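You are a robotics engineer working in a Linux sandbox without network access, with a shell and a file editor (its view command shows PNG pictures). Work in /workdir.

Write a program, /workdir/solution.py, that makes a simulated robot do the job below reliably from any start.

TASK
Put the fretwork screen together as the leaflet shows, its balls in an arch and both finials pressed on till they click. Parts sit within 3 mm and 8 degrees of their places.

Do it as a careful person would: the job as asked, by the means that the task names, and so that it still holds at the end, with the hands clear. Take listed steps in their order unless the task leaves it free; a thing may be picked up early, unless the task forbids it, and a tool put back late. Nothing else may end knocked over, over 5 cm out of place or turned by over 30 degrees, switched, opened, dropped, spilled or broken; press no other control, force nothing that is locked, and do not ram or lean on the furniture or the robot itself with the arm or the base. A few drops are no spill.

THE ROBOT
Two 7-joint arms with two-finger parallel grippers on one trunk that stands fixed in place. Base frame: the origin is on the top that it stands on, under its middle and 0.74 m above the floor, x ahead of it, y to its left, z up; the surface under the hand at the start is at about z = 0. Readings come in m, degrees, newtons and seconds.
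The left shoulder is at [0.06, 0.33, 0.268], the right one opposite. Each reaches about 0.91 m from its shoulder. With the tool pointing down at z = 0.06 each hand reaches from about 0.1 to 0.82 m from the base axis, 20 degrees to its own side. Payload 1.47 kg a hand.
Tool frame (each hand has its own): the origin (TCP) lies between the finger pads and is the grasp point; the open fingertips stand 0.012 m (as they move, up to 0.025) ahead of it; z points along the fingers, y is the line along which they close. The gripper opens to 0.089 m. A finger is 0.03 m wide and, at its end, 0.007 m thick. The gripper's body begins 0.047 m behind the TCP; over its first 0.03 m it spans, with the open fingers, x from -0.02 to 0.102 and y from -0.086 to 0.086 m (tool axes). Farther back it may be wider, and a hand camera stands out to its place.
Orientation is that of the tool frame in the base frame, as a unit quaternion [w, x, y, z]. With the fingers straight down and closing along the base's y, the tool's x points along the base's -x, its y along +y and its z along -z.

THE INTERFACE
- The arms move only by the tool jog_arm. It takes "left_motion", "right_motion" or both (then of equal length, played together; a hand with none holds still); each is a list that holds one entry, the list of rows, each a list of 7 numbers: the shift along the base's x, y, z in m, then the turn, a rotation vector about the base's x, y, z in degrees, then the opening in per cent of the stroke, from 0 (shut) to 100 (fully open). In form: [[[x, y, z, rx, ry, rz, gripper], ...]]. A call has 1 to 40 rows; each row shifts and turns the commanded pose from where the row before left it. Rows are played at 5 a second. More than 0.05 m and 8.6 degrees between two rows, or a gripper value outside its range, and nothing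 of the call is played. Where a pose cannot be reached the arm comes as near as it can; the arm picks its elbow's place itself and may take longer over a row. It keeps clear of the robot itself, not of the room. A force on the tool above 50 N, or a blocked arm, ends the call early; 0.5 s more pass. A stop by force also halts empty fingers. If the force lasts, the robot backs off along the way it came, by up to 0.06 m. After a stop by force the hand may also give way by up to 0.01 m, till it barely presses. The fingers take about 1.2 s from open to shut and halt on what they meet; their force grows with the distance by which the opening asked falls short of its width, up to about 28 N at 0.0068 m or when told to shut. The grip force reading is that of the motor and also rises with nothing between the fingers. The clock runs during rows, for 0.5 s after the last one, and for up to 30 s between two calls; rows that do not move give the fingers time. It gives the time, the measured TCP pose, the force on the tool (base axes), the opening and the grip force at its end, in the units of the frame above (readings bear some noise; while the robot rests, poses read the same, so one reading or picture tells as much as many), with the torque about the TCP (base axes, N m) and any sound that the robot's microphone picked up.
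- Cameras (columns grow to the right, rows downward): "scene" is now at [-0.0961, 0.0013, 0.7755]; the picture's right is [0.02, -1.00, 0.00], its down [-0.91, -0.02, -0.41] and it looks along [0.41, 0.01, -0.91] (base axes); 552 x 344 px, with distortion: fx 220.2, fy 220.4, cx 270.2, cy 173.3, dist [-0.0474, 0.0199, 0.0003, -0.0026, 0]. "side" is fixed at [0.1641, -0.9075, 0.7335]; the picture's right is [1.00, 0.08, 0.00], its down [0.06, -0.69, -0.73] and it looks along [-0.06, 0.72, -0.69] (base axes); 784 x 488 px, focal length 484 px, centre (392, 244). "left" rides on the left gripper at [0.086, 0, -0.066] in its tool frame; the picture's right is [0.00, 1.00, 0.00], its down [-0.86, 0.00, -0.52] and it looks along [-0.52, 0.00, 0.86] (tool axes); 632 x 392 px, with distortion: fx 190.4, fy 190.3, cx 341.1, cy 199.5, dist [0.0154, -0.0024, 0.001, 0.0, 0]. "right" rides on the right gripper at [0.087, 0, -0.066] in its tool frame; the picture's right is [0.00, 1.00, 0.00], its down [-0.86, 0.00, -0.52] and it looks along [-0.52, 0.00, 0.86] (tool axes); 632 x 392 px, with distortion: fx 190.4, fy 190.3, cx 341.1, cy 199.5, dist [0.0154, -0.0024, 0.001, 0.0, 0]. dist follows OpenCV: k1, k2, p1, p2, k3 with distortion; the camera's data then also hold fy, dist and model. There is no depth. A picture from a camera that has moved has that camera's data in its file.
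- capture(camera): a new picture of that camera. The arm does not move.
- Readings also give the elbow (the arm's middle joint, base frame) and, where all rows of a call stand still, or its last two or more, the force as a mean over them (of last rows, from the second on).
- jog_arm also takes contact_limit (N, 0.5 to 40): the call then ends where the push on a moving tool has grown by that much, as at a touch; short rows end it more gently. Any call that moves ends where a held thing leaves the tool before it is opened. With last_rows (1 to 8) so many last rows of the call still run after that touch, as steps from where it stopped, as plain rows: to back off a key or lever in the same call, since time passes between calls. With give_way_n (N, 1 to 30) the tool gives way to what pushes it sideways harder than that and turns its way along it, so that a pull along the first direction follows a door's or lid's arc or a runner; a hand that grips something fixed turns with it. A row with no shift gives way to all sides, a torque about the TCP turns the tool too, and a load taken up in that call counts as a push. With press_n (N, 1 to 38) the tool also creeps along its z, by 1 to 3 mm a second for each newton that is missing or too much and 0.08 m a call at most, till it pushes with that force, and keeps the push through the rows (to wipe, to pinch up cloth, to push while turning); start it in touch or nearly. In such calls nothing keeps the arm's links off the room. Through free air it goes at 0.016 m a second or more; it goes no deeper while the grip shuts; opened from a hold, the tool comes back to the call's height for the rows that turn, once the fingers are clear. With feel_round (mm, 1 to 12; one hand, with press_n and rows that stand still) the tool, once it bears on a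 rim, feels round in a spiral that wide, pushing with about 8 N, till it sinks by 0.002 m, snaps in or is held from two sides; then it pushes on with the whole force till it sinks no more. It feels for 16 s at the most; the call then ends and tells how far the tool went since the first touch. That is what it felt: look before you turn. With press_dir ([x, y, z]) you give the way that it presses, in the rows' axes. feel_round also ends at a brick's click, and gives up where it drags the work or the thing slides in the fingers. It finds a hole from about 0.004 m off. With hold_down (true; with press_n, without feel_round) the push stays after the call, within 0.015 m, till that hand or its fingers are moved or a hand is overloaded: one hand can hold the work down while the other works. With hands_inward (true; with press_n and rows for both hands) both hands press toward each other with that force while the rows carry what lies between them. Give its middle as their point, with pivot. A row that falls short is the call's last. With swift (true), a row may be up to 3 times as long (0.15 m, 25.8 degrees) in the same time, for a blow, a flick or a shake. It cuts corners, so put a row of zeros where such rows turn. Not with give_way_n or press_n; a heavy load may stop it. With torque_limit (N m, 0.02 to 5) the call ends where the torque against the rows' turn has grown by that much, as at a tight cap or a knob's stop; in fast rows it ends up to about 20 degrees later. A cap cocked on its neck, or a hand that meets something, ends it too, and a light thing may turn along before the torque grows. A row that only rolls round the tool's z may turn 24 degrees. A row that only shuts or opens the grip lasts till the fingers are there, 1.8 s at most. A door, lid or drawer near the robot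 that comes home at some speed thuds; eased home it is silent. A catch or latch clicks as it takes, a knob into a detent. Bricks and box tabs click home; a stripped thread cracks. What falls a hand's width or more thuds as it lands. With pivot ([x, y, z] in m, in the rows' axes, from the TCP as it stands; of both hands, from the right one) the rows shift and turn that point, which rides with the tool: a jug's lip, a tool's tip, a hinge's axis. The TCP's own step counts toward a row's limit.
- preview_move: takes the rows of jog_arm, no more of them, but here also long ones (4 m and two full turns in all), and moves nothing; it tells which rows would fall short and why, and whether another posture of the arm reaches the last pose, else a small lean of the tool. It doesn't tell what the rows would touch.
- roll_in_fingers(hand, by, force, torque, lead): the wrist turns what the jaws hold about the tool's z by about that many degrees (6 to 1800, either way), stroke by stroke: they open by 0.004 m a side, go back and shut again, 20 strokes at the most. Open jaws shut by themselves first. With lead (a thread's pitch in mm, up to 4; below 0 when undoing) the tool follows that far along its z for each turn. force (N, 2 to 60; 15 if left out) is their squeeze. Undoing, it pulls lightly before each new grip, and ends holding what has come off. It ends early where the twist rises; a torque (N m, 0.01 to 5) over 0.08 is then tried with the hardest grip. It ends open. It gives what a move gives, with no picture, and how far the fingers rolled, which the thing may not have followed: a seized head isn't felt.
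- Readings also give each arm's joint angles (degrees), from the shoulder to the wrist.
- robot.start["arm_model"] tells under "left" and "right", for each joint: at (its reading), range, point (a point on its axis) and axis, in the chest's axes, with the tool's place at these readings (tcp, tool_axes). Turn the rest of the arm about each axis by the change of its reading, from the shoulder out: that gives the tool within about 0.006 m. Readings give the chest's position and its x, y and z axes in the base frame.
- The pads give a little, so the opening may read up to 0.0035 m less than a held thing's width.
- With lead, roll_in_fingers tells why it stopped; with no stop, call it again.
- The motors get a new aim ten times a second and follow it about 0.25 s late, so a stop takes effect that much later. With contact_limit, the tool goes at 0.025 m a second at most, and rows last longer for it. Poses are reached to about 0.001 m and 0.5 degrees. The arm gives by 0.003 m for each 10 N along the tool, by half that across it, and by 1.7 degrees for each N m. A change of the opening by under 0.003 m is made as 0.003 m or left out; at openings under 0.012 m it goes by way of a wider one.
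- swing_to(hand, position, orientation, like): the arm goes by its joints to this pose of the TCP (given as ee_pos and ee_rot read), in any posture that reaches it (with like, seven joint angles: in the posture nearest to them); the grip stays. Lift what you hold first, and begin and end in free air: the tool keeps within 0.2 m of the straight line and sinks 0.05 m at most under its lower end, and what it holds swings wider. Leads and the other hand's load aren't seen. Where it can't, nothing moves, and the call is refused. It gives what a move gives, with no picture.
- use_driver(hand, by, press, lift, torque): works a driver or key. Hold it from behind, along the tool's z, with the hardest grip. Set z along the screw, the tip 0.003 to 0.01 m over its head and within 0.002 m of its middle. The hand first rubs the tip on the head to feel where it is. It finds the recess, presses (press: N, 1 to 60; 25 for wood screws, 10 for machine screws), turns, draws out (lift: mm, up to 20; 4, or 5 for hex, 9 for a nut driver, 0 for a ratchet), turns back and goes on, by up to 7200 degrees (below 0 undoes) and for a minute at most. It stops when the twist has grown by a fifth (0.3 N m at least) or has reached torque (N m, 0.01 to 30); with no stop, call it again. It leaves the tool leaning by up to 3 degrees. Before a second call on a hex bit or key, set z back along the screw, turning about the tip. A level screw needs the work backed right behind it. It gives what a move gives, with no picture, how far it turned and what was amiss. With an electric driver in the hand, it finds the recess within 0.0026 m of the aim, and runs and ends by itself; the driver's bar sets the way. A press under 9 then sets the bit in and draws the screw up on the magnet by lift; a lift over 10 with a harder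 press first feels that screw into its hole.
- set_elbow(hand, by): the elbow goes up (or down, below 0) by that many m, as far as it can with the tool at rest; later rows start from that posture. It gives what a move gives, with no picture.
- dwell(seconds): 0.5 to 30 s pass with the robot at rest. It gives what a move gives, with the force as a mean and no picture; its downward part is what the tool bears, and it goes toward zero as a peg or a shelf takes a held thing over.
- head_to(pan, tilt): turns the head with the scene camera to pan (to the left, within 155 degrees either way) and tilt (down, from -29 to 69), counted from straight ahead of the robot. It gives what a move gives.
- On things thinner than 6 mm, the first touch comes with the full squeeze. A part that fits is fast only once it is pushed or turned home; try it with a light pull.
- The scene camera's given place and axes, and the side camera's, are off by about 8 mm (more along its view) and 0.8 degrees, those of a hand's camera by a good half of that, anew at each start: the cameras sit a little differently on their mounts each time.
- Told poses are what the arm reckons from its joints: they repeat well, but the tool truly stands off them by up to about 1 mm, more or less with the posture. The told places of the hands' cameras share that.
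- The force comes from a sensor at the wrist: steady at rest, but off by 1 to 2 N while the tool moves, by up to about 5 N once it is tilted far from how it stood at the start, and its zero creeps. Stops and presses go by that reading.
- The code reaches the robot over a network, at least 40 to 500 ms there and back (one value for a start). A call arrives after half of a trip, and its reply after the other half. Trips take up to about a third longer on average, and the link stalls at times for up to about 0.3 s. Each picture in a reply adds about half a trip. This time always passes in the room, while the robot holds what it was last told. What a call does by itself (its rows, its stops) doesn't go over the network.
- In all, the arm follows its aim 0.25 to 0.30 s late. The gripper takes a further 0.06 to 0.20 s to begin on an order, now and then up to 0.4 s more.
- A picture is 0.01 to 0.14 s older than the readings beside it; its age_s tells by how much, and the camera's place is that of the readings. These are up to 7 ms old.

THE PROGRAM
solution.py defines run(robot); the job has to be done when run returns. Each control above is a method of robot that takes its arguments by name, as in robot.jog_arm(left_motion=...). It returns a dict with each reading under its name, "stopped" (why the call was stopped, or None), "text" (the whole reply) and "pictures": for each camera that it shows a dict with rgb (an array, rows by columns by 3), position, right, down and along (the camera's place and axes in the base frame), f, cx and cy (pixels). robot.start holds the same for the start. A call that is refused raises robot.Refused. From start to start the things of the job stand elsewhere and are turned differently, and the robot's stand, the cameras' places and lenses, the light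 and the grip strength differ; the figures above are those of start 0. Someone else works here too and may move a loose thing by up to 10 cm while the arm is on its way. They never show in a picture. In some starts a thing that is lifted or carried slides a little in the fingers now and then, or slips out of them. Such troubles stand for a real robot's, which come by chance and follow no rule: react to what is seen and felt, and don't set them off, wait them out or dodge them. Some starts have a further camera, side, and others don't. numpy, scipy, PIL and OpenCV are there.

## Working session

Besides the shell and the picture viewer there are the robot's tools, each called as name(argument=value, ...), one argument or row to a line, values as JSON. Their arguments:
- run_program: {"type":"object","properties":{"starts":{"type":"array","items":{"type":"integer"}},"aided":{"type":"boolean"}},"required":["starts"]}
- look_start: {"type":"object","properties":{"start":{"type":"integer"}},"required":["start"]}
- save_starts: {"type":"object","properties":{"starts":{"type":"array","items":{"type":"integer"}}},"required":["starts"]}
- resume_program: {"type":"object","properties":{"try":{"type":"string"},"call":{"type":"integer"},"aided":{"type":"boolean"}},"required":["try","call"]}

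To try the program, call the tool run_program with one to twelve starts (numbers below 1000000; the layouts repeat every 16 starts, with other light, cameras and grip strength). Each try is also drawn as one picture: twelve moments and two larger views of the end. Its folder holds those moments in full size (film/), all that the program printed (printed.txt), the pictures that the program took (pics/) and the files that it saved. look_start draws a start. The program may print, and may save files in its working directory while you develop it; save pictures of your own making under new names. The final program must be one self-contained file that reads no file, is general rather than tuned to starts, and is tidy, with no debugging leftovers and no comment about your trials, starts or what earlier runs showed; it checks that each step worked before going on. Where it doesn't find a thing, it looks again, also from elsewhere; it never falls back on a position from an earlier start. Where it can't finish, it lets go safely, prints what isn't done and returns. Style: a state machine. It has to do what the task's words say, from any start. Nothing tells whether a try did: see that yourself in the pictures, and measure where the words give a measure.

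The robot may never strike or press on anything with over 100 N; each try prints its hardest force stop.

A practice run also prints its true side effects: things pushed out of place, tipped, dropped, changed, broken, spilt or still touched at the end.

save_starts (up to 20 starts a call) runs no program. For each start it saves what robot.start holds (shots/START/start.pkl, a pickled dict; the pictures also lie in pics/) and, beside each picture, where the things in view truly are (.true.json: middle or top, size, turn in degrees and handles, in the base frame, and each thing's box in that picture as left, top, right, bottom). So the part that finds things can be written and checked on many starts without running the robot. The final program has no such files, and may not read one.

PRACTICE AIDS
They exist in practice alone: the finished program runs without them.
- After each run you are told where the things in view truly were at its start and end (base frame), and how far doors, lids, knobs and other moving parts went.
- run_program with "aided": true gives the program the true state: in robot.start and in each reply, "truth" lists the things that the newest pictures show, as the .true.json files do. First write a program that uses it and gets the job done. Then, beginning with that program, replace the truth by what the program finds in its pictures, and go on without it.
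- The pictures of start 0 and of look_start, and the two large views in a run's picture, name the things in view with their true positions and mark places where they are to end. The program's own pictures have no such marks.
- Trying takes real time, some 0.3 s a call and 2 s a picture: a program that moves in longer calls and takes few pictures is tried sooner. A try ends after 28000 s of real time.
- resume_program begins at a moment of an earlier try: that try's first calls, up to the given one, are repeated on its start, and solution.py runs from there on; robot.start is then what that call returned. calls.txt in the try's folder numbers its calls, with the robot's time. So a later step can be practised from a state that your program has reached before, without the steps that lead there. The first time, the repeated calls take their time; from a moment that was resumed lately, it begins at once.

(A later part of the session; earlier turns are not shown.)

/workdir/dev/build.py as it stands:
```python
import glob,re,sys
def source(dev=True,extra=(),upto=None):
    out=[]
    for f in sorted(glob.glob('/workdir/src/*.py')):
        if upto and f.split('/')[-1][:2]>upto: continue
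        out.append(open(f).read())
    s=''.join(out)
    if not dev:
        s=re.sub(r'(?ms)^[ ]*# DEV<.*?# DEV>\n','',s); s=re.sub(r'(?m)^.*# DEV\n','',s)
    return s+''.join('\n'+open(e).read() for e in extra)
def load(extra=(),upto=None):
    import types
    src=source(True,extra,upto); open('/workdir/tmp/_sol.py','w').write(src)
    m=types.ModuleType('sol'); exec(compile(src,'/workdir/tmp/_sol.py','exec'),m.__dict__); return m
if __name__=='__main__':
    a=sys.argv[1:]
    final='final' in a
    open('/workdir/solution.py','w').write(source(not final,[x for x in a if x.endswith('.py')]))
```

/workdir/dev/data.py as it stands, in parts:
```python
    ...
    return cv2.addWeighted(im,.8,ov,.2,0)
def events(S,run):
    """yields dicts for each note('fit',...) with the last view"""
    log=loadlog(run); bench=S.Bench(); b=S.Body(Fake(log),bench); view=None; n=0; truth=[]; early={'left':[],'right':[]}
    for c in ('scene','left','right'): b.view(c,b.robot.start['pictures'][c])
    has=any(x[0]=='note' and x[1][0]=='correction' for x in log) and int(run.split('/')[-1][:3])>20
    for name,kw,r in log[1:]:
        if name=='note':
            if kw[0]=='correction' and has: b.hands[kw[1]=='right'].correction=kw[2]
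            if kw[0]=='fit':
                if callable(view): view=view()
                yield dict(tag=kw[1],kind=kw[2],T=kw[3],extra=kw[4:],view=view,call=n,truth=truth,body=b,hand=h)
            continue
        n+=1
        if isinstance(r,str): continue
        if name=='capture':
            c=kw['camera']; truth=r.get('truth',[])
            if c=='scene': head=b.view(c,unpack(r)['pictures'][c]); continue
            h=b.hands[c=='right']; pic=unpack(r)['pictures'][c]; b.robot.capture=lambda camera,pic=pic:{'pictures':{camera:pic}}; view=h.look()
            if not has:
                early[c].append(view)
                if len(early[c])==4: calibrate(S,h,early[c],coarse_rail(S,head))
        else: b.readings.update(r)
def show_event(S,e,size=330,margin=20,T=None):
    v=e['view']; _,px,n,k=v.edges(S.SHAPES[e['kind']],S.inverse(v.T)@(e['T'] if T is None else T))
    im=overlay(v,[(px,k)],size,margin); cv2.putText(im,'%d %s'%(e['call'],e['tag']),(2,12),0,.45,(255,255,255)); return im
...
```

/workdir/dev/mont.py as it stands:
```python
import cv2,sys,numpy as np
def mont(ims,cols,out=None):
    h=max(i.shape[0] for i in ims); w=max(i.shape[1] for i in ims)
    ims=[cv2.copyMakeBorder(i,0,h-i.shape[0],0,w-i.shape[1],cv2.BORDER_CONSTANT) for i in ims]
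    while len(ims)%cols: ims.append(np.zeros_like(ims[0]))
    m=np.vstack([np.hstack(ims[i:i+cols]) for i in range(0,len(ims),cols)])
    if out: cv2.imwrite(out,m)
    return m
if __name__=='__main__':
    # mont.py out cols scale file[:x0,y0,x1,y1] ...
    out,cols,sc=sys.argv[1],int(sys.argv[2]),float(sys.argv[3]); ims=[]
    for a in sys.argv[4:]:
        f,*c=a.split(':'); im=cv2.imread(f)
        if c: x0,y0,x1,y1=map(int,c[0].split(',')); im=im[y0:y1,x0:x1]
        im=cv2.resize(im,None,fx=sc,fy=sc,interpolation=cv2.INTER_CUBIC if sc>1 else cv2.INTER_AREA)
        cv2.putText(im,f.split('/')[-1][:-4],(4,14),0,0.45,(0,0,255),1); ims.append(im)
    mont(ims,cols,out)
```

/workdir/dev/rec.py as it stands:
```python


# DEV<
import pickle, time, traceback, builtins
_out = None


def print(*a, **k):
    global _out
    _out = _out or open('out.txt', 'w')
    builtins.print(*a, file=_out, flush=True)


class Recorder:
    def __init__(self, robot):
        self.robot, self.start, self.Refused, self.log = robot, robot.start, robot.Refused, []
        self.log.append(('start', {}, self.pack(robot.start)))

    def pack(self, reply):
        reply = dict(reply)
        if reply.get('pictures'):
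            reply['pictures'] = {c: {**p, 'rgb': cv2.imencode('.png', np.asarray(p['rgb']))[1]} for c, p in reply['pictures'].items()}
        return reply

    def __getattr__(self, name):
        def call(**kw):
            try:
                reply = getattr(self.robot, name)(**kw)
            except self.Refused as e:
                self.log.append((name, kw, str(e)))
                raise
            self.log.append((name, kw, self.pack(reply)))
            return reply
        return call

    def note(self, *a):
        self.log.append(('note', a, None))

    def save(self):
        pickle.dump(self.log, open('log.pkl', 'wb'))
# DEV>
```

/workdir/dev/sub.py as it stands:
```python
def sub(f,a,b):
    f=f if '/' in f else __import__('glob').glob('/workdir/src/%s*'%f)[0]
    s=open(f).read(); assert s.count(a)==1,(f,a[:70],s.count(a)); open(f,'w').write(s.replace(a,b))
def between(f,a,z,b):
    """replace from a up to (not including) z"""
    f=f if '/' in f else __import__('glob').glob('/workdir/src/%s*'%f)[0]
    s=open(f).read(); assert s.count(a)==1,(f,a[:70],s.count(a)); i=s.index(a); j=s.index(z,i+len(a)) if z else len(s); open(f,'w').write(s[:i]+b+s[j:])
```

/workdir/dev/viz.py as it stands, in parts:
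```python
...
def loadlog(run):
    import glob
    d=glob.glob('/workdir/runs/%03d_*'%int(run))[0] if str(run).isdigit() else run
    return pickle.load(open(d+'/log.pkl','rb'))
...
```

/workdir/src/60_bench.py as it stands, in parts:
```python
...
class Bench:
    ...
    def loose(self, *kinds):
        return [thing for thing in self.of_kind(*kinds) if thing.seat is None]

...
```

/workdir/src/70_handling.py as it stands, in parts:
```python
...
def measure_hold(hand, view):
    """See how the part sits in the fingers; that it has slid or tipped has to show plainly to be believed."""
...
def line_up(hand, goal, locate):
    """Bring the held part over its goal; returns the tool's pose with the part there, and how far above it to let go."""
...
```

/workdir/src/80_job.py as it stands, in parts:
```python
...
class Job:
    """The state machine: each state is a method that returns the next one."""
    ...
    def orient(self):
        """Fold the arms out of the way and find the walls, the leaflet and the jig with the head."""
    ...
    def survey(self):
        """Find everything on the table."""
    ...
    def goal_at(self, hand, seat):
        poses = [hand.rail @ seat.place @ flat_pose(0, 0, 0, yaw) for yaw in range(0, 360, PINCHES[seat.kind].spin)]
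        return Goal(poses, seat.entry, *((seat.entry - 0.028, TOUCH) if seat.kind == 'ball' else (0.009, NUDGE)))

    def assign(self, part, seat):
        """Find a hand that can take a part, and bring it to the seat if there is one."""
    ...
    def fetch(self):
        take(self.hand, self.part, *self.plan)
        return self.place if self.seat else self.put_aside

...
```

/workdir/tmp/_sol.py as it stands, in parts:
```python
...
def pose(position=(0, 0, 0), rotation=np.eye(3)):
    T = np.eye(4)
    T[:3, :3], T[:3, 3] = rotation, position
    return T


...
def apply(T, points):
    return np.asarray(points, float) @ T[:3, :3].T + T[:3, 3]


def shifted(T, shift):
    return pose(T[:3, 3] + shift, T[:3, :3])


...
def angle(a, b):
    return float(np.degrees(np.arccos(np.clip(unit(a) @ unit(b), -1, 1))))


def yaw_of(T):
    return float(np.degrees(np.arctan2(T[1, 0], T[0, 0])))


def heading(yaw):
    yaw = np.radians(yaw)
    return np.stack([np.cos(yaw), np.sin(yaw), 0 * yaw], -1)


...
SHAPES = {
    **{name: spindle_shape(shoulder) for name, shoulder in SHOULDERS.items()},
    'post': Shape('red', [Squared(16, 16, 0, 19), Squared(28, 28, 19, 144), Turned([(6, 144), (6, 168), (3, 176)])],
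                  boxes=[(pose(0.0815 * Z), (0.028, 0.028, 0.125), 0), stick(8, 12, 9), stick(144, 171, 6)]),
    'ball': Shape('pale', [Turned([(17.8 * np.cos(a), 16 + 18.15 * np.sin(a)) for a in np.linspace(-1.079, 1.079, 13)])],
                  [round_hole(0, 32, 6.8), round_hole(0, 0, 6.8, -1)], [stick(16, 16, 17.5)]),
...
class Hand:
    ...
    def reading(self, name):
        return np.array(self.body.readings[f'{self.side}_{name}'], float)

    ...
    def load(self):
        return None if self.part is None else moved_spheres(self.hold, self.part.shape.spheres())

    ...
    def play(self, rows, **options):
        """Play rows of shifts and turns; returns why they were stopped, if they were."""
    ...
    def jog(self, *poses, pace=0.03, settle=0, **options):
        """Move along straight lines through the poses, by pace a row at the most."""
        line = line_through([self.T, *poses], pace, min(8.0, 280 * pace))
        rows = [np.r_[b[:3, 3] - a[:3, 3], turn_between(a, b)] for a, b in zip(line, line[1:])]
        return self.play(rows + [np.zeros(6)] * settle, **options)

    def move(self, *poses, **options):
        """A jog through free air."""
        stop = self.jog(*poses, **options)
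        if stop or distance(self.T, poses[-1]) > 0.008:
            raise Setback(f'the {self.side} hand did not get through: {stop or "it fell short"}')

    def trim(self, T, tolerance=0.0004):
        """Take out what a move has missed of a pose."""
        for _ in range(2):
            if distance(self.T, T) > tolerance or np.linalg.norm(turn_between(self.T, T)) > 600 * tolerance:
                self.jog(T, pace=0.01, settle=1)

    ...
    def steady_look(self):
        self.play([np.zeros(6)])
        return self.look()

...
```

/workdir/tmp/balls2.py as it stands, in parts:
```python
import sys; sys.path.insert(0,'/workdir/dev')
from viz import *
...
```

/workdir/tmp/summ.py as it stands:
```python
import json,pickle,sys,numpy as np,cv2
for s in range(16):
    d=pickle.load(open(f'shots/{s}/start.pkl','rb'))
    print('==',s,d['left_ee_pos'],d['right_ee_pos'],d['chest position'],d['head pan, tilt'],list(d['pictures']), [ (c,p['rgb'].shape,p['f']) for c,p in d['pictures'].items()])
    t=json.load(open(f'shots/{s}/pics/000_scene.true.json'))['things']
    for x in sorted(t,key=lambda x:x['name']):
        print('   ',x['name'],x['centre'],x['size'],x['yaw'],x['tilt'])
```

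```bash
cd /workdir; python3 dev/summ.py '022_*' 16
```

```text
022_start0 ['The screen is together.'] end 1091.6 | put74 sea85 slid170 RIM170x4 [330 fingers closed to 0.0000 m on ball] sea341 [354 fingers closed to 0.0000 m on ball] sea368 [381 right hand cannot get there] sea383 
022_start1 ['Not done: finial set in.'] end 1240.2 | put74 sea85 put106 sea119 RIM251x7 [251 post does not go into its place] RIM321 [419 right hand did not get through: it fell short] [510 right arm was stopped: stopped (right hand): th] sea512 [561 there is no room to grip finial] sea561 [571 there is no room to grip finial] sea572 [581 there is no room to grip finial] sea582 ...41
022_start2 ['The screen is together.'] end 859.7 | sea64 RIM108x5 RIM198 RIM272x3 [344 right hand did not get through: it fell short] slid451x2 
022_start3 ['Not done: top rail set in, finial set in, finial set in.'] end 1031.0 | sea63 put88 sea100 RIM228 [273 ball is no longer where it was] sea280 [397 there is no room to grip top rail] sea397 [407 there is no room to grip top rail] sea408 [417 there is no room to grip top rail] sea418 [427 there is no room to grip top rail] sea428 [437 there is no room to grip top rail] sea438 ...37
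022_start4 ['The screen is together.'] end 1030.9 | RIM182 RIM241x7 [241 ball does not go into its place] RIM312x7 [312 ball does not go into its place] RIM383x7 [383 ball does not go into its place] put455 sea464 ref502 ref528x4 ref555x6 [555 right hand cannot get there] ref564x6 [564 right hand cannot get there] ref572x4 
022_start6 ['Not done: middle spindle set in, low spindle set in, post se'] end 842.1 | RIM74x2 thud137 [137 left hand did not get through: stopped in row 1] sea139 thud164 [164 left arm was stopped: stopped (left hand): ] sea167 [201 there is no room to grip low spindle] sea201 [214 there is no room to grip middle spindle] sea215 [229 there is no room to grip low spindle] sea230 sea239 [259 there is no room to grip middle spindle] sea260 ...39
022_start7 ['Not done: middle spindle set in, post set in, post set in, b'] end 644.3 | put76 sea85 thud165 [165 left hand did not get through: stopped in row 1] sea167 [203 there is no room to grip middle spindle] sea203 [213 there is no room to grip middle spindle] sea214 [223 there is no room to grip middle spindle] sea224 [233 there is no room to grip middle spindle] sea234 [243 there is no room to grip middle spindle] sea244 [253 there is no room to grip middle spindle] ...36
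022_start9 ['The screen is together.'] end 867.4 | sea63 ref74 RIM109 RIM205 [251 something is in way of ball] sea258 [333 right hand did not get through: it fell short] sea335 
```

```bash
cd /workdir; cat > dev/st.py <<'E'
"""lines of a state: python3 dev/st.py 022_start0 170 [maxlines] [nstates]"""
import sys,re
L=open('/workdir/runs/%s/out.txt'%sys.argv[1]).read().split('\n'); n=int(sys.argv[3]) if len(sys.argv)>3 else 30; k=int(sys.argv[4]) if len(sys.argv)>4 else 1
i=[j for j,l in enumerate(L) if l.startswith('==') and l.endswith('call '+sys.argv[2])][-1]; out=[]
for l in L[i:]:
    if l.startswith('=='):
        k-=1
        if k<0: break
    out.append(re.sub(r' +',' ',l.replace('np.float64','')).replace('[ ','[').replace(' ]',']')[:190])
print('\n'.join(out[:n]))
E
python3 dev/st.py 022_start0 170 26; python3 dev/st.py 022_start1 251 17; python3 dev/st.py 022_start2 108 17;  python3 dev/st.py 022_start4 241 20
```

```text
== place ('middle spindle', -0.05) clock 350.2 cpu 77 call 170
 set middle spindle cost 31 drop 0.000 tool z [-0. 0. -1.] x [0.71 -0.7 -0.] q [-9. -40. 67. 128. 38. 74. -4.]
 hold middle spindle q0.63 q0.63 n114 gap 0.0120 moved [-0. 0.6 0.3] turned [0. -0. -0.]
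 rail q0.93 n119 moved [0.3 -0.1 0.1] turned [0.02 -0.01 -0.04]
 lowered: short -0.0013 lateral [-0.3 -0.6] force [0.4 0.1 1.8]
 hold middle spindle q0.45 SLID q0.56 n129 gap 0.0120 moved [-0.5 0.9 7.9] turned [0.2 -4.6 0.]
 miss [-8.4 6.7 -8.8]
 RIM
 set middle spindle cost 31 drop 0.000 tool z [0.05 -0.06 -1.] x [0.71 -0.7 0.08] q [-4. -44. 63. 131. 40. 72. -6.]
 hold middle spindle q0.60 q0.60 n122 gap 0.0120 moved [-0. -0.1 -0.3] turned [-0. 0.4 -0.]
 rail q0.93 n115 moved [0. -1. -0.] turned [-0.03 -0. -0.03]
 stopped: stopped in row 13 (left hand): the force on the tool changed by as much as was asked; the commanded pose now lies on the row's line, as far along as the tool got [0.1911 -0.051 0.1
 lowered: short 0.0096 lateral [1. -1.] force [0.6 0. 0.6]
 hold middle spindle q0.49 q0.49 n113 gap 0.0120 moved [-0.4 -0.2 -0.3] turned [-0.1 -0.9 -0.]
 miss [-1.4 2.4 10.1]
 RIM
 set middle spindle cost 31 drop 0.000 tool z [0.06 -0.06 -1.] x [0.71 -0.7 0.08] q [-4. -44. 63. 132. 40. 71. -6.]
 hold middle spindle q0.60 q0.60 n127 gap 0.0120 moved [0.1 0.4 -0.] turned [0.1 0.9 0.]
 rail q0.95 n115 moved [-0.1 -0.7 -0.1] turned [-0.02 -0.01 -0.03]
 stopped: stopped in row 13 (left hand): the force on the tool changed by as much as was asked; the commanded pose now lies on the row's line, as far along as the tool got [0.1942 -0.051 0.1
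 lowered: short 0.0100 lateral [0.9 -1.1] force [0.4 -0.2 0.3]
 hold middle spindle q0.54 q0.54 n119 gap 0.0120 moved [-0.4 0.1 0.2] turned [0.1 -1.8 0.]
 miss [-4.2 2.7 9.9]
 RIM
 set middle spindle cost 31 drop 0.000 tool z [0.07 -0.07 -0.99] x [0.71 -0.7 0.1] q [-3. -44. 62. 133. 40. 70. -6.]
 hold middle spindle q0.60 q0.60 n124 gap 0.0120 moved [0.1 0.1 -0.1] turned [0.1 -0.1 0.]
== place ('post', -0.155) clock 437.3 cpu 83 call 251
 set post cost 9 drop 0.004 tool z [-0.26 0. -0.96] x [0.96 -0. -0.26] q [24. 32. 59. 93. -12. 73. 84.]
 hold post q0.76 q0.76 n116 gap 0.0281 moved [0.2 -0.3 0.3] turned [-0.1 -0.4 0.]
 rail q0.93 n78 moved [0.7 -0.7 -0.4] turned [-0.06 -0.01 -0.04]
 stopped: stopped in row 10 (left hand): the force on the tool changed by as much as was asked; the commanded pose now lies on the row's line, as far along as the tool got [0.1902 -0.2071 0.
 lowered: short 0.0123 lateral [-0.2 -0.4] force [-0.2 0.1 -0.7]
 hold post q0.64 q0.64 n120 gap 0.0281 moved [-0. 0.1 0.] turned [0.2 0.1 -0.1]
 miss [0.2 0.6 16.5]
 RIM
 set post cost 7 drop 0.004 tool z [-0.26 -0. -0.97] x [0.97 -0. -0.26] q [26. 30. 57. 93. -11. 72. 83.]
 hold post q0.75 q0.75 n120 gap 0.0281 moved [0. 0. -0.] turned [0. -0.1 -0.]
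 rail q0.92 n78 moved [1. -0.8 -0.5] turned [-0.09 0. -0.04]
 stopped: stopped in row 10 (left hand): the force on the tool changed by as much as was asked; the commanded pose now lies on the row's line, as far along as the tool got [0.1907 -0.2069 0.
 lowered: short 0.0126 lateral [0.1 -0.3] force [-0.3 1.2 -0.2]
 hold post q0.64 q0.64 n120 gap 0.0281 moved [0. 0. -0.1] turned [0.1 0.1 -0.]
 miss [0.3 -0.7 17.1]
 RIM
== place ('low spindle', -0.1) clock 205.3 cpu 67 call 108
 set low spindle cost 0 drop -0.000 tool z [-0.25 -0.07 -0.96] x [0.93 0.25 -0.26] q [32. 36. 54. 86. -14. 70. 99.]
 hold low spindle q0.67 q0.67 n117 gap 0.0120 moved [-0.3 -0.1 0.3] turned [-0. -0.8 0.]
 rail q0.92 n182 moved [-0.3 0.1 -0.1] turned [-0.06 -0.01 0.18]
 stopped: stopped in row 10 (left hand): the force on the tool changed by as much as was asked; the commanded pose now lies on the row's line, as far along as the tool got [0.1922 -0.2496 0.
 lowered: short 0.0173 lateral [-0.2 -0.4] force [0.1 0.3 0.8]
 hold low spindle q0.55 q0.55 n120 gap 0.0120 moved [-0.1 -0.1 -0.] turned [0.1 0.3 -0.]
 miss [-0. 1.3 17.2]
 RIM
 set low spindle cost 0 drop -0.000 tool z [-0.25 -0.07 -0.97] x [0.93 0.25 -0.25] q [33. 35. 52. 86. -13. 70. 99.]
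 hold low spindle q0.65 q0.65 n120 gap 0.0120 moved [-0.1 0.1 0.1] turned [-0.1 0.2 0.]
 rail q0.93 n183 moved [-0.2 -0.2 -0.3] turned [-0.09 -0.01 0.14]
 stopped: stopped in row 10 (left hand): the force on the tool changed by as much as was asked; the commanded pose now lies on the row's line, as far along as the tool got [0.1928 -0.2497 0.
 lowered: short 0.0168 lateral [0.1 -0.3] force [0. 0.4 0.9]
 hold low spindle q0.54 q0.54 n121 gap 0.0120 moved [-0.3 0. -0.1] turned [0.1 0.1 -0.]
 miss [-0.2 -0.1 17.1]
 RIM
== place ('ball', 0.0) clock 419.7 cpu 89 call 241
 set ball cost 47 drop 0.000 tool z [-0.71 -0. -0.71] x [-0.71 -0. 0.71] q [51. -15. -21. 138. 17. 95. -152.]
 hold ball q0.52 q0.52 n66 gap 0.0348 moved [-0.2 0.3 0.1] turned [-0. 0.2 -0.]
 rail q0.73 n47 moved [0.2 -0. 0.] turned [-0. 0. -0.11]
 stopped: stopped in row 5 (right hand): the force on the tool changed by as much as was asked; the commanded pose now lies on the row's line, as far along as the tool got [0.2047 -0.1498 0.
 lowered: short 0.0625 lateral [0. 0.8] force [0. 0.6 -0.1]
 hold ball q0.47 q0.47 n69 gap 0.0348 moved [0. 0. 0.1] turned [-0.1 -0. -0.1]
 miss [0. -0.3 62.4]
 RIM
 bore 45 plain 0.13
 set ball cost 50 drop 0.000 tool z [-0.7 -0.01 -0.71] x [-0.71 -0. 0.7] q [51. -15. -21. 138. 17. 95. -152.]
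 hold ball q0.51 q0.51 n67 gap 0.0348 moved [-0.1 0.1 -0.] turned [-0.1 0.1 -0.1]
 rail q0.75 n47 moved [-0.1 -0. -0.] turned [-0. -0. -0.08]
 stopped: stopped in row 5 (right hand): the force on the tool changed by as much as was asked; the commanded pose now lies on the row's line, as far along as the tool got [0.2046 -0.1504 0.
 lowered: short 0.0624 lateral [0.3 0.2] force [0. 0.9 -0.3]
 hold ball q0.46 q0.46 n67 gap 0.0348 moved [-0. 0. 0.1] turned [-0.1 0.1 -0.1]
 miss [0.2 0.1 62.4]
 RIM
 bore 50 plain 0.12
 set ball cost 50 drop -0.000 tool z [-0.7 -0.01 -0.71] x [-0.71 0. 0.7] q [51. -16. -20. 138. 17. 95. -152.]
```

```bash
cd /workdir; cat > dev/errs.py <<'E'
"""estimate minus truth for noted fits, no pictures needed: python3 dev/errs.py 022_start1 240 270"""
from viz import *
S=build.load()
def rows(run):
    log=loadlog('/workdir/runs/'+run); n=0; truth=[]; last=dict(log[0][2]); cam=None
    for name,kw,r in log[1:]:
        if name=='note':
            if kw[0]=='fit':
                tag,kind,T=kw[1:4]; m=S.apply(T,S.SHAPES[kind].middle); ts=[t for t in truth if kind in t['name']]
                t=min(ts,key=lambda t:np.linalg.norm(m-t['centre'])) if ts else None
                tool=S.pose(last[cam+'_ee_pos'],S.Rotation.from_quat(np.roll(last[cam+'_ee_rot'],-1)).as_matrix())
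                yield dict(call=n,tag=tag,kind=kind,T=T,m=m,t=t,tool=tool,side=cam,extra=kw[4:])
            continue
        n+=1
        if isinstance(r,str): continue
        if name=='capture': truth=r.get('truth',[]); cam=kw['camera']
        else: last.update(r)
if __name__=='__main__':
    for e in rows(sys.argv[1]):
        if int(sys.argv[2])<=e['call']<=int(sys.argv[3]):
            t=e['t']; print(e['call'],e['tag'],e['kind'],e['m'].round(4),'err',t and (1000*(e['m']-t['centre'])).round(1),'tilt %.1f'%S.angle(e['T'][:3,2],S.Z),t and t['tilt'],'yaw %.1f'%S.yaw_of(e['T']),t and t['yaw'])
E
python3 dev/errs.py 022_start1 240 275; echo; python3 dev/errs.py 022_start2 98 130; echo; python3 dev/errs.py 022_start4 230 252; grep calibrated runs/022_start[124]/out.txt
```

```text
241 check middle spindle [ 0.1897 -0.0011  0.0842] err [-0.3 -0.1 -1.8] tilt 0.2 0 yaw -45.2 -129.0
245 sight post [0.3516 0.2083 0.0953] err [-0.4 -0.7  0.3] tilt 0.3 0 yaw 171.9 -98.0
247 sight post [0.3516 0.2081 0.0949] err [-0.4 -0.9 -0.1] tilt 0.2 0 yaw 172.2 -98.0
254 hold post [ 0.1898 -0.2058  0.175 ] err [-0.2  0.2  0. ] tilt 0.5 0 yaw 179.7 0.0
254 rail bottom rail [ 0.19   -0.0516  0.0148] err [-0.  -0.6  1.8] tilt 0.1 0 yaw 89.8 -90.0
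260 hold post [ 0.1894 -0.2066  0.1113] err [ 0.4 -0.6  0.3] tilt 0.4 1 yaw 179.6 0.0
264 hold post [ 0.189  -0.2068  0.1749] err [ 0.   0.2 -0.1] tilt 0.3 1 yaw -179.9 0.0
264 rail bottom rail [ 0.1902 -0.0517  0.0147] err [ 0.2 -1.7  1.7] tilt 0.1 0 yaw 89.8 -90.0
270 hold post [ 0.1899 -0.2071  0.1119] err [-0.1 -0.1 -0.1] tilt 0.2 1 yaw 179.6 0.0
274 hold post [ 0.1897 -0.2062  0.1755] err [-0.3 -0.2  0.5] tilt 0.2 1 yaw -180.0 0.0
274 rail bottom rail [ 0.19   -0.0521  0.0146] err [ 0.  -2.1  1.6] tilt 0.1 0 yaw 89.9 -90.0

99 check high spindle [ 0.1897 -0.1496  0.0838] err [-0.3  0.4 -2.2] tilt 0.2 0 yaw -44.9 -91.0
104 sight low spindle [0.1752 0.178  0.0845] err [-0.8  1.  -1.5] tilt 0.4 0 yaw 0.1 -89.0
106 sight low spindle [0.1752 0.1781 0.0843] err [-0.8  1.1 -1.7] tilt 0.4 0 yaw -0.0 -89.0
111 hold low spindle [ 0.1881 -0.2505  0.1644] err [-1.9 -0.5 -1.6] tilt 0.9 0 yaw 15.1 -14.0
111 rail bottom rail [ 0.1895 -0.15    0.015 ] err [-0.5  0.   2. ] tilt 0.1 0 yaw 90.3 -90.0
117 hold low spindle [ 0.1897 -0.249   0.1028] err [-2.3  0.  -1.2] tilt 0.3 2 yaw 15.0 -15.0
121 hold low spindle [ 0.1908 -0.2505  0.1652] err [-2.2 -0.5 -1.8] tilt 0.4 2 yaw 15.1 -15.0
121 rail bottom rail [ 0.1896 -0.1503  0.0149] err [-0.4 -0.3  1.9] tilt 0.1 0 yaw 90.3 -90.0
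127 hold low spindle [ 0.1899 -0.2504  0.1025] err [-2.1 -0.4 -1.5] tilt 0.1 1 yaw 15.1 -15.0

235 sight ball [ 0.2657 -0.2661  0.0176] err [ 0.7 -0.1  0.6] tilt 66.0 65 yaw -108.1 -39.0
237 sight ball [ 0.2658 -0.2657  0.0178] err [0.8 0.3 0.8] tilt 66.8 65 yaw -109.0 -39.0
244 hold ball [ 0.1911 -0.15    0.2022] err [0.1 0.  0.2] tilt 0.3 119 yaw 0.0 139.0
244 rail bottom rail [ 0.1909 -0.1504  0.0152] err [ 0.9 -0.4  2.2] tilt 0.0 0 yaw 90.2 -90.0
250 hold ball [ 0.1909 -0.1507  0.1814] err [-0.1  0.3 -0.6] tilt 0.2 118 yaw 0.6 139.0
runs/022_start1/out.txt:   calibrated right q0.95 [ 0.1898 -0.0504 -0.    ] 90.23
runs/022_start1/out.txt:   calibrated left q0.97 [ 0.1892 -0.051  -0.    ] 89.87
runs/022_start2/out.txt:   calibrated right q0.93 [ 0.1898 -0.1505  0.    ] 89.99
runs/022_start2/out.txt:   calibrated left q0.93 [ 0.1898 -0.1501 -0.    ] 90.13
runs/022_start4/out.txt:   calibrated right q0.93 [ 0.1907 -0.1504  0.    ] 90.33
runs/022_start4/out.txt:   calibrated left q0.93 [ 0.1898 -0.1489  0.    ] 89.84
```

```bash
cd /workdir; cat > dev/ev.py <<'E'
"""show noted fits: python3 dev/ev.py 022_start2:111:hold ... [size]"""
from data import *
S=build.load(); ims=[]; size=int(sys.argv[-1]) if sys.argv[-1].isdigit() else 450; want={}
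for a in sys.argv[1:]:
    if ':' in a: r,c,t=a.split(':'); want.setdefault(r,[]).append((int(c),t))
for r,w in want.items():
    for e in events(S,'/workdir/runs/'+r,{c for c,_ in w}):
        if (e['call'],e['tag']) in w: ims.append(show_event(S,e,size,25))
cv2.imwrite('/workdir/tmp/o.png',mont(ims,min(len(ims),4)))
E
python3 - <<'E'
import sys; sys.path.insert(0,'/workdir/dev')
from sub import *
f='/workdir/dev/data.py'
sub(f,'def events(S,run):','def events(S,run,calls=None):')
sub(f,"            if kw[0]=='fit':\n                if callable","            if kw[0]=='fit' and (calls is None or n in calls):\n                if callable")
sub(f,"            c=kw['camera']; truth=r.get('truth',[])\n","            c=kw['camera']; truth=r.get('truth',[])\n            if has and calls is not None and n not in calls and n>40: continue\n")
E
python3 dev/ev.py 022_start2:111:hold 022_start2:117:hold 022_start2:106:sight 022_start4:244:hold 520
```

```text
(no output)
```

View /workdir/tmp/o.png

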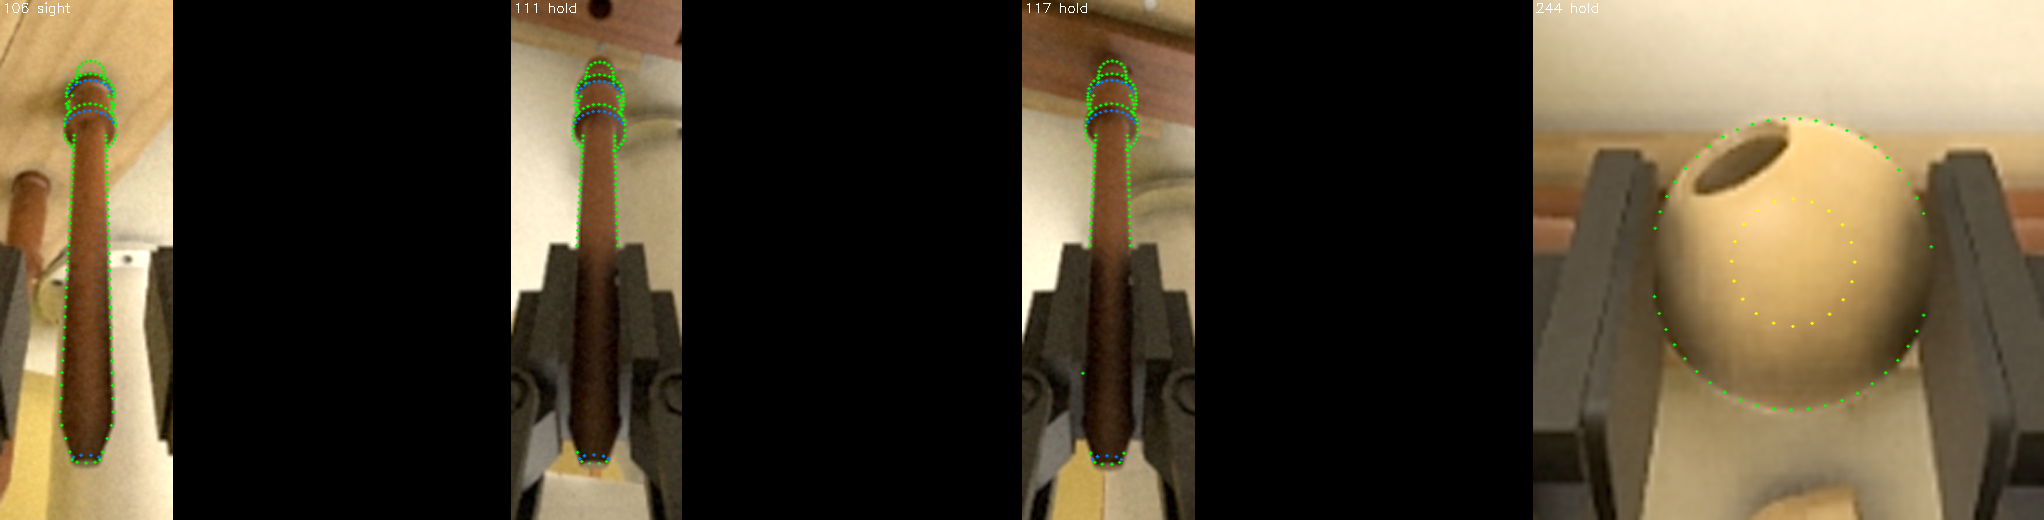

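```bash
cd /workdir; cat > dev/bias.py <<'E'
from errs import *
import glob,collections
allk=collections.defaultdict(list)
for d in sorted(glob.glob('/workdir/runs/'+sys.argv[1])):
    run=d.split('/')[-1]; by=collections.defaultdict(list)
    for e in rows(run):
        if e['t'] and e['tag'] in('sight','hold'):
            err=1000*(e['m']-e['t']['centre'])@e['tool'][:3,:3]
            if np.abs(err).max()<6: by[e['side'],e['kind'].split()[-1],e['tag']].append(err)
    for k,v in by.items(): allk[k[1:]]+=v
    print(run,' | '.join('%s %s %s'%(k[0][0],k[1][:4],np.median(v,0).round(1)) for k,v in sorted(by.items()) if k[2]=='sight' and len(v)>3 and k[1] in('spindle','ball','post')).replace('  ',' '))
for k,v in sorted(allk.items()): print(k,len(v),np.mean(v,0).round(1),np.std(v,0).round(1))
E
cd dev; python3 bias.py '022_*'
```

```text
022_start0 l post [-0.  0.6 0. ] | l spin [-0.6 0.7 1.3] | r ball [ 1.  1. -0.2]
022_start1 l post [ 0.5 0.1 -0. ] | l spin [-0.3 0.1 1. ] | r ball [ 0.7 0.4 -0.4]
022_start2 l post [-0.3 0.2 0.6] | l spin [-0.7 0.  1.6] | r ball [ 0.4 -0.4 0.2]
022_start3 l post [-0.3 -0.6 0.2] | l spin [-1.3 -0.1 1.3] | r ball [ 1.  0.5 -0.4]
022_start4 l post [-0.5 -0.1 0.1] | l spin [-0.8 0.  0.9] | r ball [-0.  0.5 -0.4]
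022_start6 l spin [-0.8 0.  1.2]
022_start7 l spin [-0.9 0.1 1.1]
022_start9 l post [-1.  0.9 0.3] | l spin [-1.1 0.6 1.2] | r ball [ 0.2 0.8 -0.2]
('ball', 'hold') 108 [ 0.6  0.5 -0.4] [0.6 0.4 0.6]
('ball', 'sight') 71 [ 0.5  0.5 -0.2] [0.7 0.5 0.5]
('finial', 'hold') 20 [-0.   0.5  0.3] [1.1 0.4 0.6]
('finial', 'sight') 22 [-0.3  0.5  0.2] [0.8 0.5 0.5]
('post', 'hold') 52 [-0.3  0.   0.5] [0.5 0.4 0.8]
('post', 'sight') 24 [-0.3  0.2  0.2] [0.5 0.6 0.3]
('rail', 'hold') 14 [ 0.3  0.6 -0.2] [0.7 0.5 0.5]
('rail', 'sight') 14 [ 0.   0.5 -0.1] [0.7 0.4 0.3]
('spindle', 'hold') 91 [-1.2  0.2  1.2] [0.8 0.6 0.7]
('spindle', 'sight') 80 [-0.7  0.1  1.2] [0.6 0.4 0.4]
```

```bash
cd /workdir; cat > dev/e10.py <<'E'


def run(robot):
    robot = Recorder(robot); job = Job(robot); job.orient(); job.survey(); bench = job.bench
    seat = [s for s in bench.seats if s.kind == 'post'][0]
    for part in bench.loose('post'):
        if job.assign(part, seat): break
    job.fetch(); hand = job.hand
    tool, drop = line_up(hand, job.goal_at(hand, seat), job.locate)
    above = shifted(tool, Z * 0.024); hand.move(above, pace=0.008, settle=1)
    def state(): return (1000 * (hand.T - tool)[:3, 3]).round(1).tolist(), hand.reading('wrist_force').tolist(), hand.reading('torque').tolist()
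    def tap(dx, dy, limit=14):
        off = np.array([dx, dy, 0]) / 1000
        hand.jog(shifted(above, off), pace=0.01, settle=1); hand.trim(shifted(above, off), 0.0003)
        a = (1000 * (hand.T - above)[:2, 3]).round(1)
        hand.jog(shifted(tool, off + Z * 0.008), pace=0.002, contact_limit=limit)
        print('TAP', dx, dy, limit, a, state())
        return hand.T[2, 3] - tool[2, 3] > 0.012
    def up(): hand.jog(shifted(hand.T, Z * (above[2, 3] - hand.T[2, 3])), pace=0.006, settle=1)
    stuck = []
    for dx, dy in [(0, 0)] + [(d, 0) for d in (-1, 1, -2, 2, -3, 3, -4, 4)] + [(0, d) for d in (-1, 1, -2, 2, -3, 3, -4, 4)]:
        if tap(dx, dy): stuck.append((dx, dy))
        up()
    view = hand.steady_look(); measure_hold(hand, view)
    for dx, dy in sorted(stuck, key=lambda d: abs(d[0] + d[1]))[:5]:
        for mode in ('give', 'circle4', 'circle8', 'rock'):
            if tap(dx, dy, 6):
                if mode == 'give':
                    hand.play([np.zeros(6)] * 15, press_n=10, press_dir=[0, 0, -1], give_way_n=1)
                elif mode == 'rock':
                    P = np.array([r * heading(45 * i) for i, r in enumerate(np.r_[np.linspace(0, 1.2, 24), 0])])
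                    hand.play([np.r_[0, 0, 0, d] for d in np.diff(P, axis=0)], press_n=6, press_dir=[0, 0, -1])
                else:
                    P = np.array([r * heading(45 * i) for i, r in enumerate(np.r_[np.linspace(0, 0.004, 32), 0])])
                    hand.play([np.r_[d, 0, 0, 0] for d in np.diff(P, axis=0)], press_n=int(mode[-1]), press_dir=[0, 0, -1])
                print('TAP   ', mode, state())
            up()
        hand.jog(above, pace=0.01); measure_hold(hand, hand.steady_look())
    robot.save()
E
python3 dev/build.py dev/rec.py dev/e10.py
```

```text
(no output)
```

run_program(
  starts=[1,2],
  aided=true,
)

```text
start 1: the program ran to its end; ended at 476 s after 290 calls; force stops 0; side effects: fw post0 is still touched; picture: runs/023_start1/film.png
truly, at the start (base frame, m): low spindle middle [0.284, 0.264, 0.086], turned -98.0 degrees; maple ball middle [0.123, -0.451, 0.016], turned -41.0 degrees; middle spindle middle [0.301, 0.383, 0.086], turned -98.0 degrees; maple ball middle [0.33, -0.292, 0.016], turned -33.0 degrees; high spindle middle [0.275, 0.204, 0.086], turned -98.0 degrees; maple ball middle [0.119, -0.554, 0.016], turned -144.0 degrees; middle spindle middle [0.292, 0.323, 0.086], turned -98.0 degrees; maple ball middle [0.192, -0.578, 0.016], turned 120.0 degrees; low spindle middle [0.362, 0.283, 0.086], turned -98.0 degrees; maple ball middle [0.208, -0.454, 0.028], turned -155.0 degrees; end post middle [0.373, 0.357, 0.095], turned -98.0 degrees; end post middle [0.352, 0.209, 0.095], turned -98.0 degrees; top rail middle [0.275, -0.041, 0.009], turned -94.0 degrees; acorn finial middle [0.145, -0.237, 0.012], turned -88.0 degrees; acorn finial middle [0.347, -0.486, 0.012], turned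 169.0 degrees; leaflet middle [0.48, -0.408, 0.133], turned -89.0 degrees
truly, at the end (base frame, m): low spindle middle [0.284, 0.264, 0.086], turned -98.0 degrees; maple ball middle [0.123, -0.451, 0.016], turned -41.0 degrees; middle spindle middle [0.3, 0.383, 0.086], turned -98.0 degrees; maple ball middle [0.33, -0.292, 0.016], turned -33.0 degrees; high spindle middle [0.275, 0.204, 0.086], turned -98.0 degrees; maple ball middle [0.119, -0.554, 0.016], turned -144.0 degrees; middle spindle middle [0.292, 0.323, 0.086], turned -98.0 degrees; maple ball middle [0.192, -0.578, 0.016], turned 120.0 degrees; low spindle middle [0.362, 0.283, 0.086], turned -98.0 degrees; maple ball middle [0.208, -0.454, 0.028], turned -155.0 degrees; end post middle [0.191, -0.205, 0.121], turned -90.0 degrees; end post middle [0.352, 0.209, 0.095], turned -98.0 degrees; top rail middle [0.275, -0.041, 0.009], turned -94.0 degrees; acorn finial middle [0.145, -0.237, 0.012], turned -88.0 degrees; acorn finial middle [0.347, -0.486, 0.012], turned 169.0 degrees; bottom rail middle [0.19, -0.05, 0.013], turned -90.0 degrees

start 2: the program ran to its end; ended at 455 s after 287 calls; force stops 0; side effects: fw post0 is still touched; picture: runs/023_start2/film.png
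truly, at the start (base frame, m): low spindle middle [0.176, 0.177, 0.086], turned -89.0 degrees; maple ball middle [0.163, -0.69, 0.016], turned -172.0 degrees; middle spindle middle [0.175, 0.297, 0.086], turned -89.0 degrees; maple ball middle [0.278, -0.544, 0.028], turned -159.0 degrees; high spindle middle [0.176, 0.117, 0.086], turned -89.0 degrees; maple ball middle [0.323, -0.636, 0.016], turned -2.0 degrees; middle spindle middle [0.175, 0.237, 0.086], turned -89.0 degrees; maple ball middle [0.329, -0.431, 0.016], turned -46.0 degrees; low spindle middle [0.25, 0.208, 0.086], turned -89.0 degrees; maple ball middle [0.119, -0.481, 0.016], turned -176.0 degrees; end post middle [0.25, 0.283, 0.095], turned -89.0 degrees; end post middle [0.251, 0.133, 0.095], turned -89.0 degrees; top rail middle [0.296, -0.132, 0.009], turned -89.0 degrees; acorn finial middle [0.231, -0.415, 0.024], turned 37.0 degrees; acorn finial middle [0.116, -0.574, 0.012], turned 104.0 degrees; leaflet middle [0.477, -0.375, 0.133], turned -90.0 degrees
truly, at the end (base frame, m): low spindle middle [0.176, 0.177, 0.086], turned -89.0 degrees; maple ball middle [0.163, -0.69, 0.016], turned -172.0 degrees; middle spindle middle [0.175, 0.297, 0.086], turned -89.0 degrees; maple ball middle [0.278, -0.544, 0.028], turned -159.0 degrees; high spindle middle [0.176, 0.117, 0.086], turned -89.0 degrees; maple ball middle [0.323, -0.636, 0.016], turned -2.0 degrees; middle spindle middle [0.175, 0.237, 0.086], turned -89.0 degrees; maple ball middle [0.329, -0.431, 0.016], turned -46.0 degrees; low spindle middle [0.25, 0.208, 0.086], turned -89.0 degrees; maple ball middle [0.119, -0.481, 0.016], turned -176.0 degrees; end post middle [0.19, -0.304, 0.121], turned -90.0 degrees;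 end post middle [0.251, 0.133, 0.095], turned -89.0 degrees; top rail middle [0.296, -0.132, 0.009], turned -89.0 degrees; acorn finial middle [0.231, -0.415, 0.024], turned 37.0 degrees; acorn finial middle [0.116, -0.574, 0.012], turned 104.0 degrees; bottom rail middle [0.19, -0.151, 0.013], turned -90.0 degrees
```

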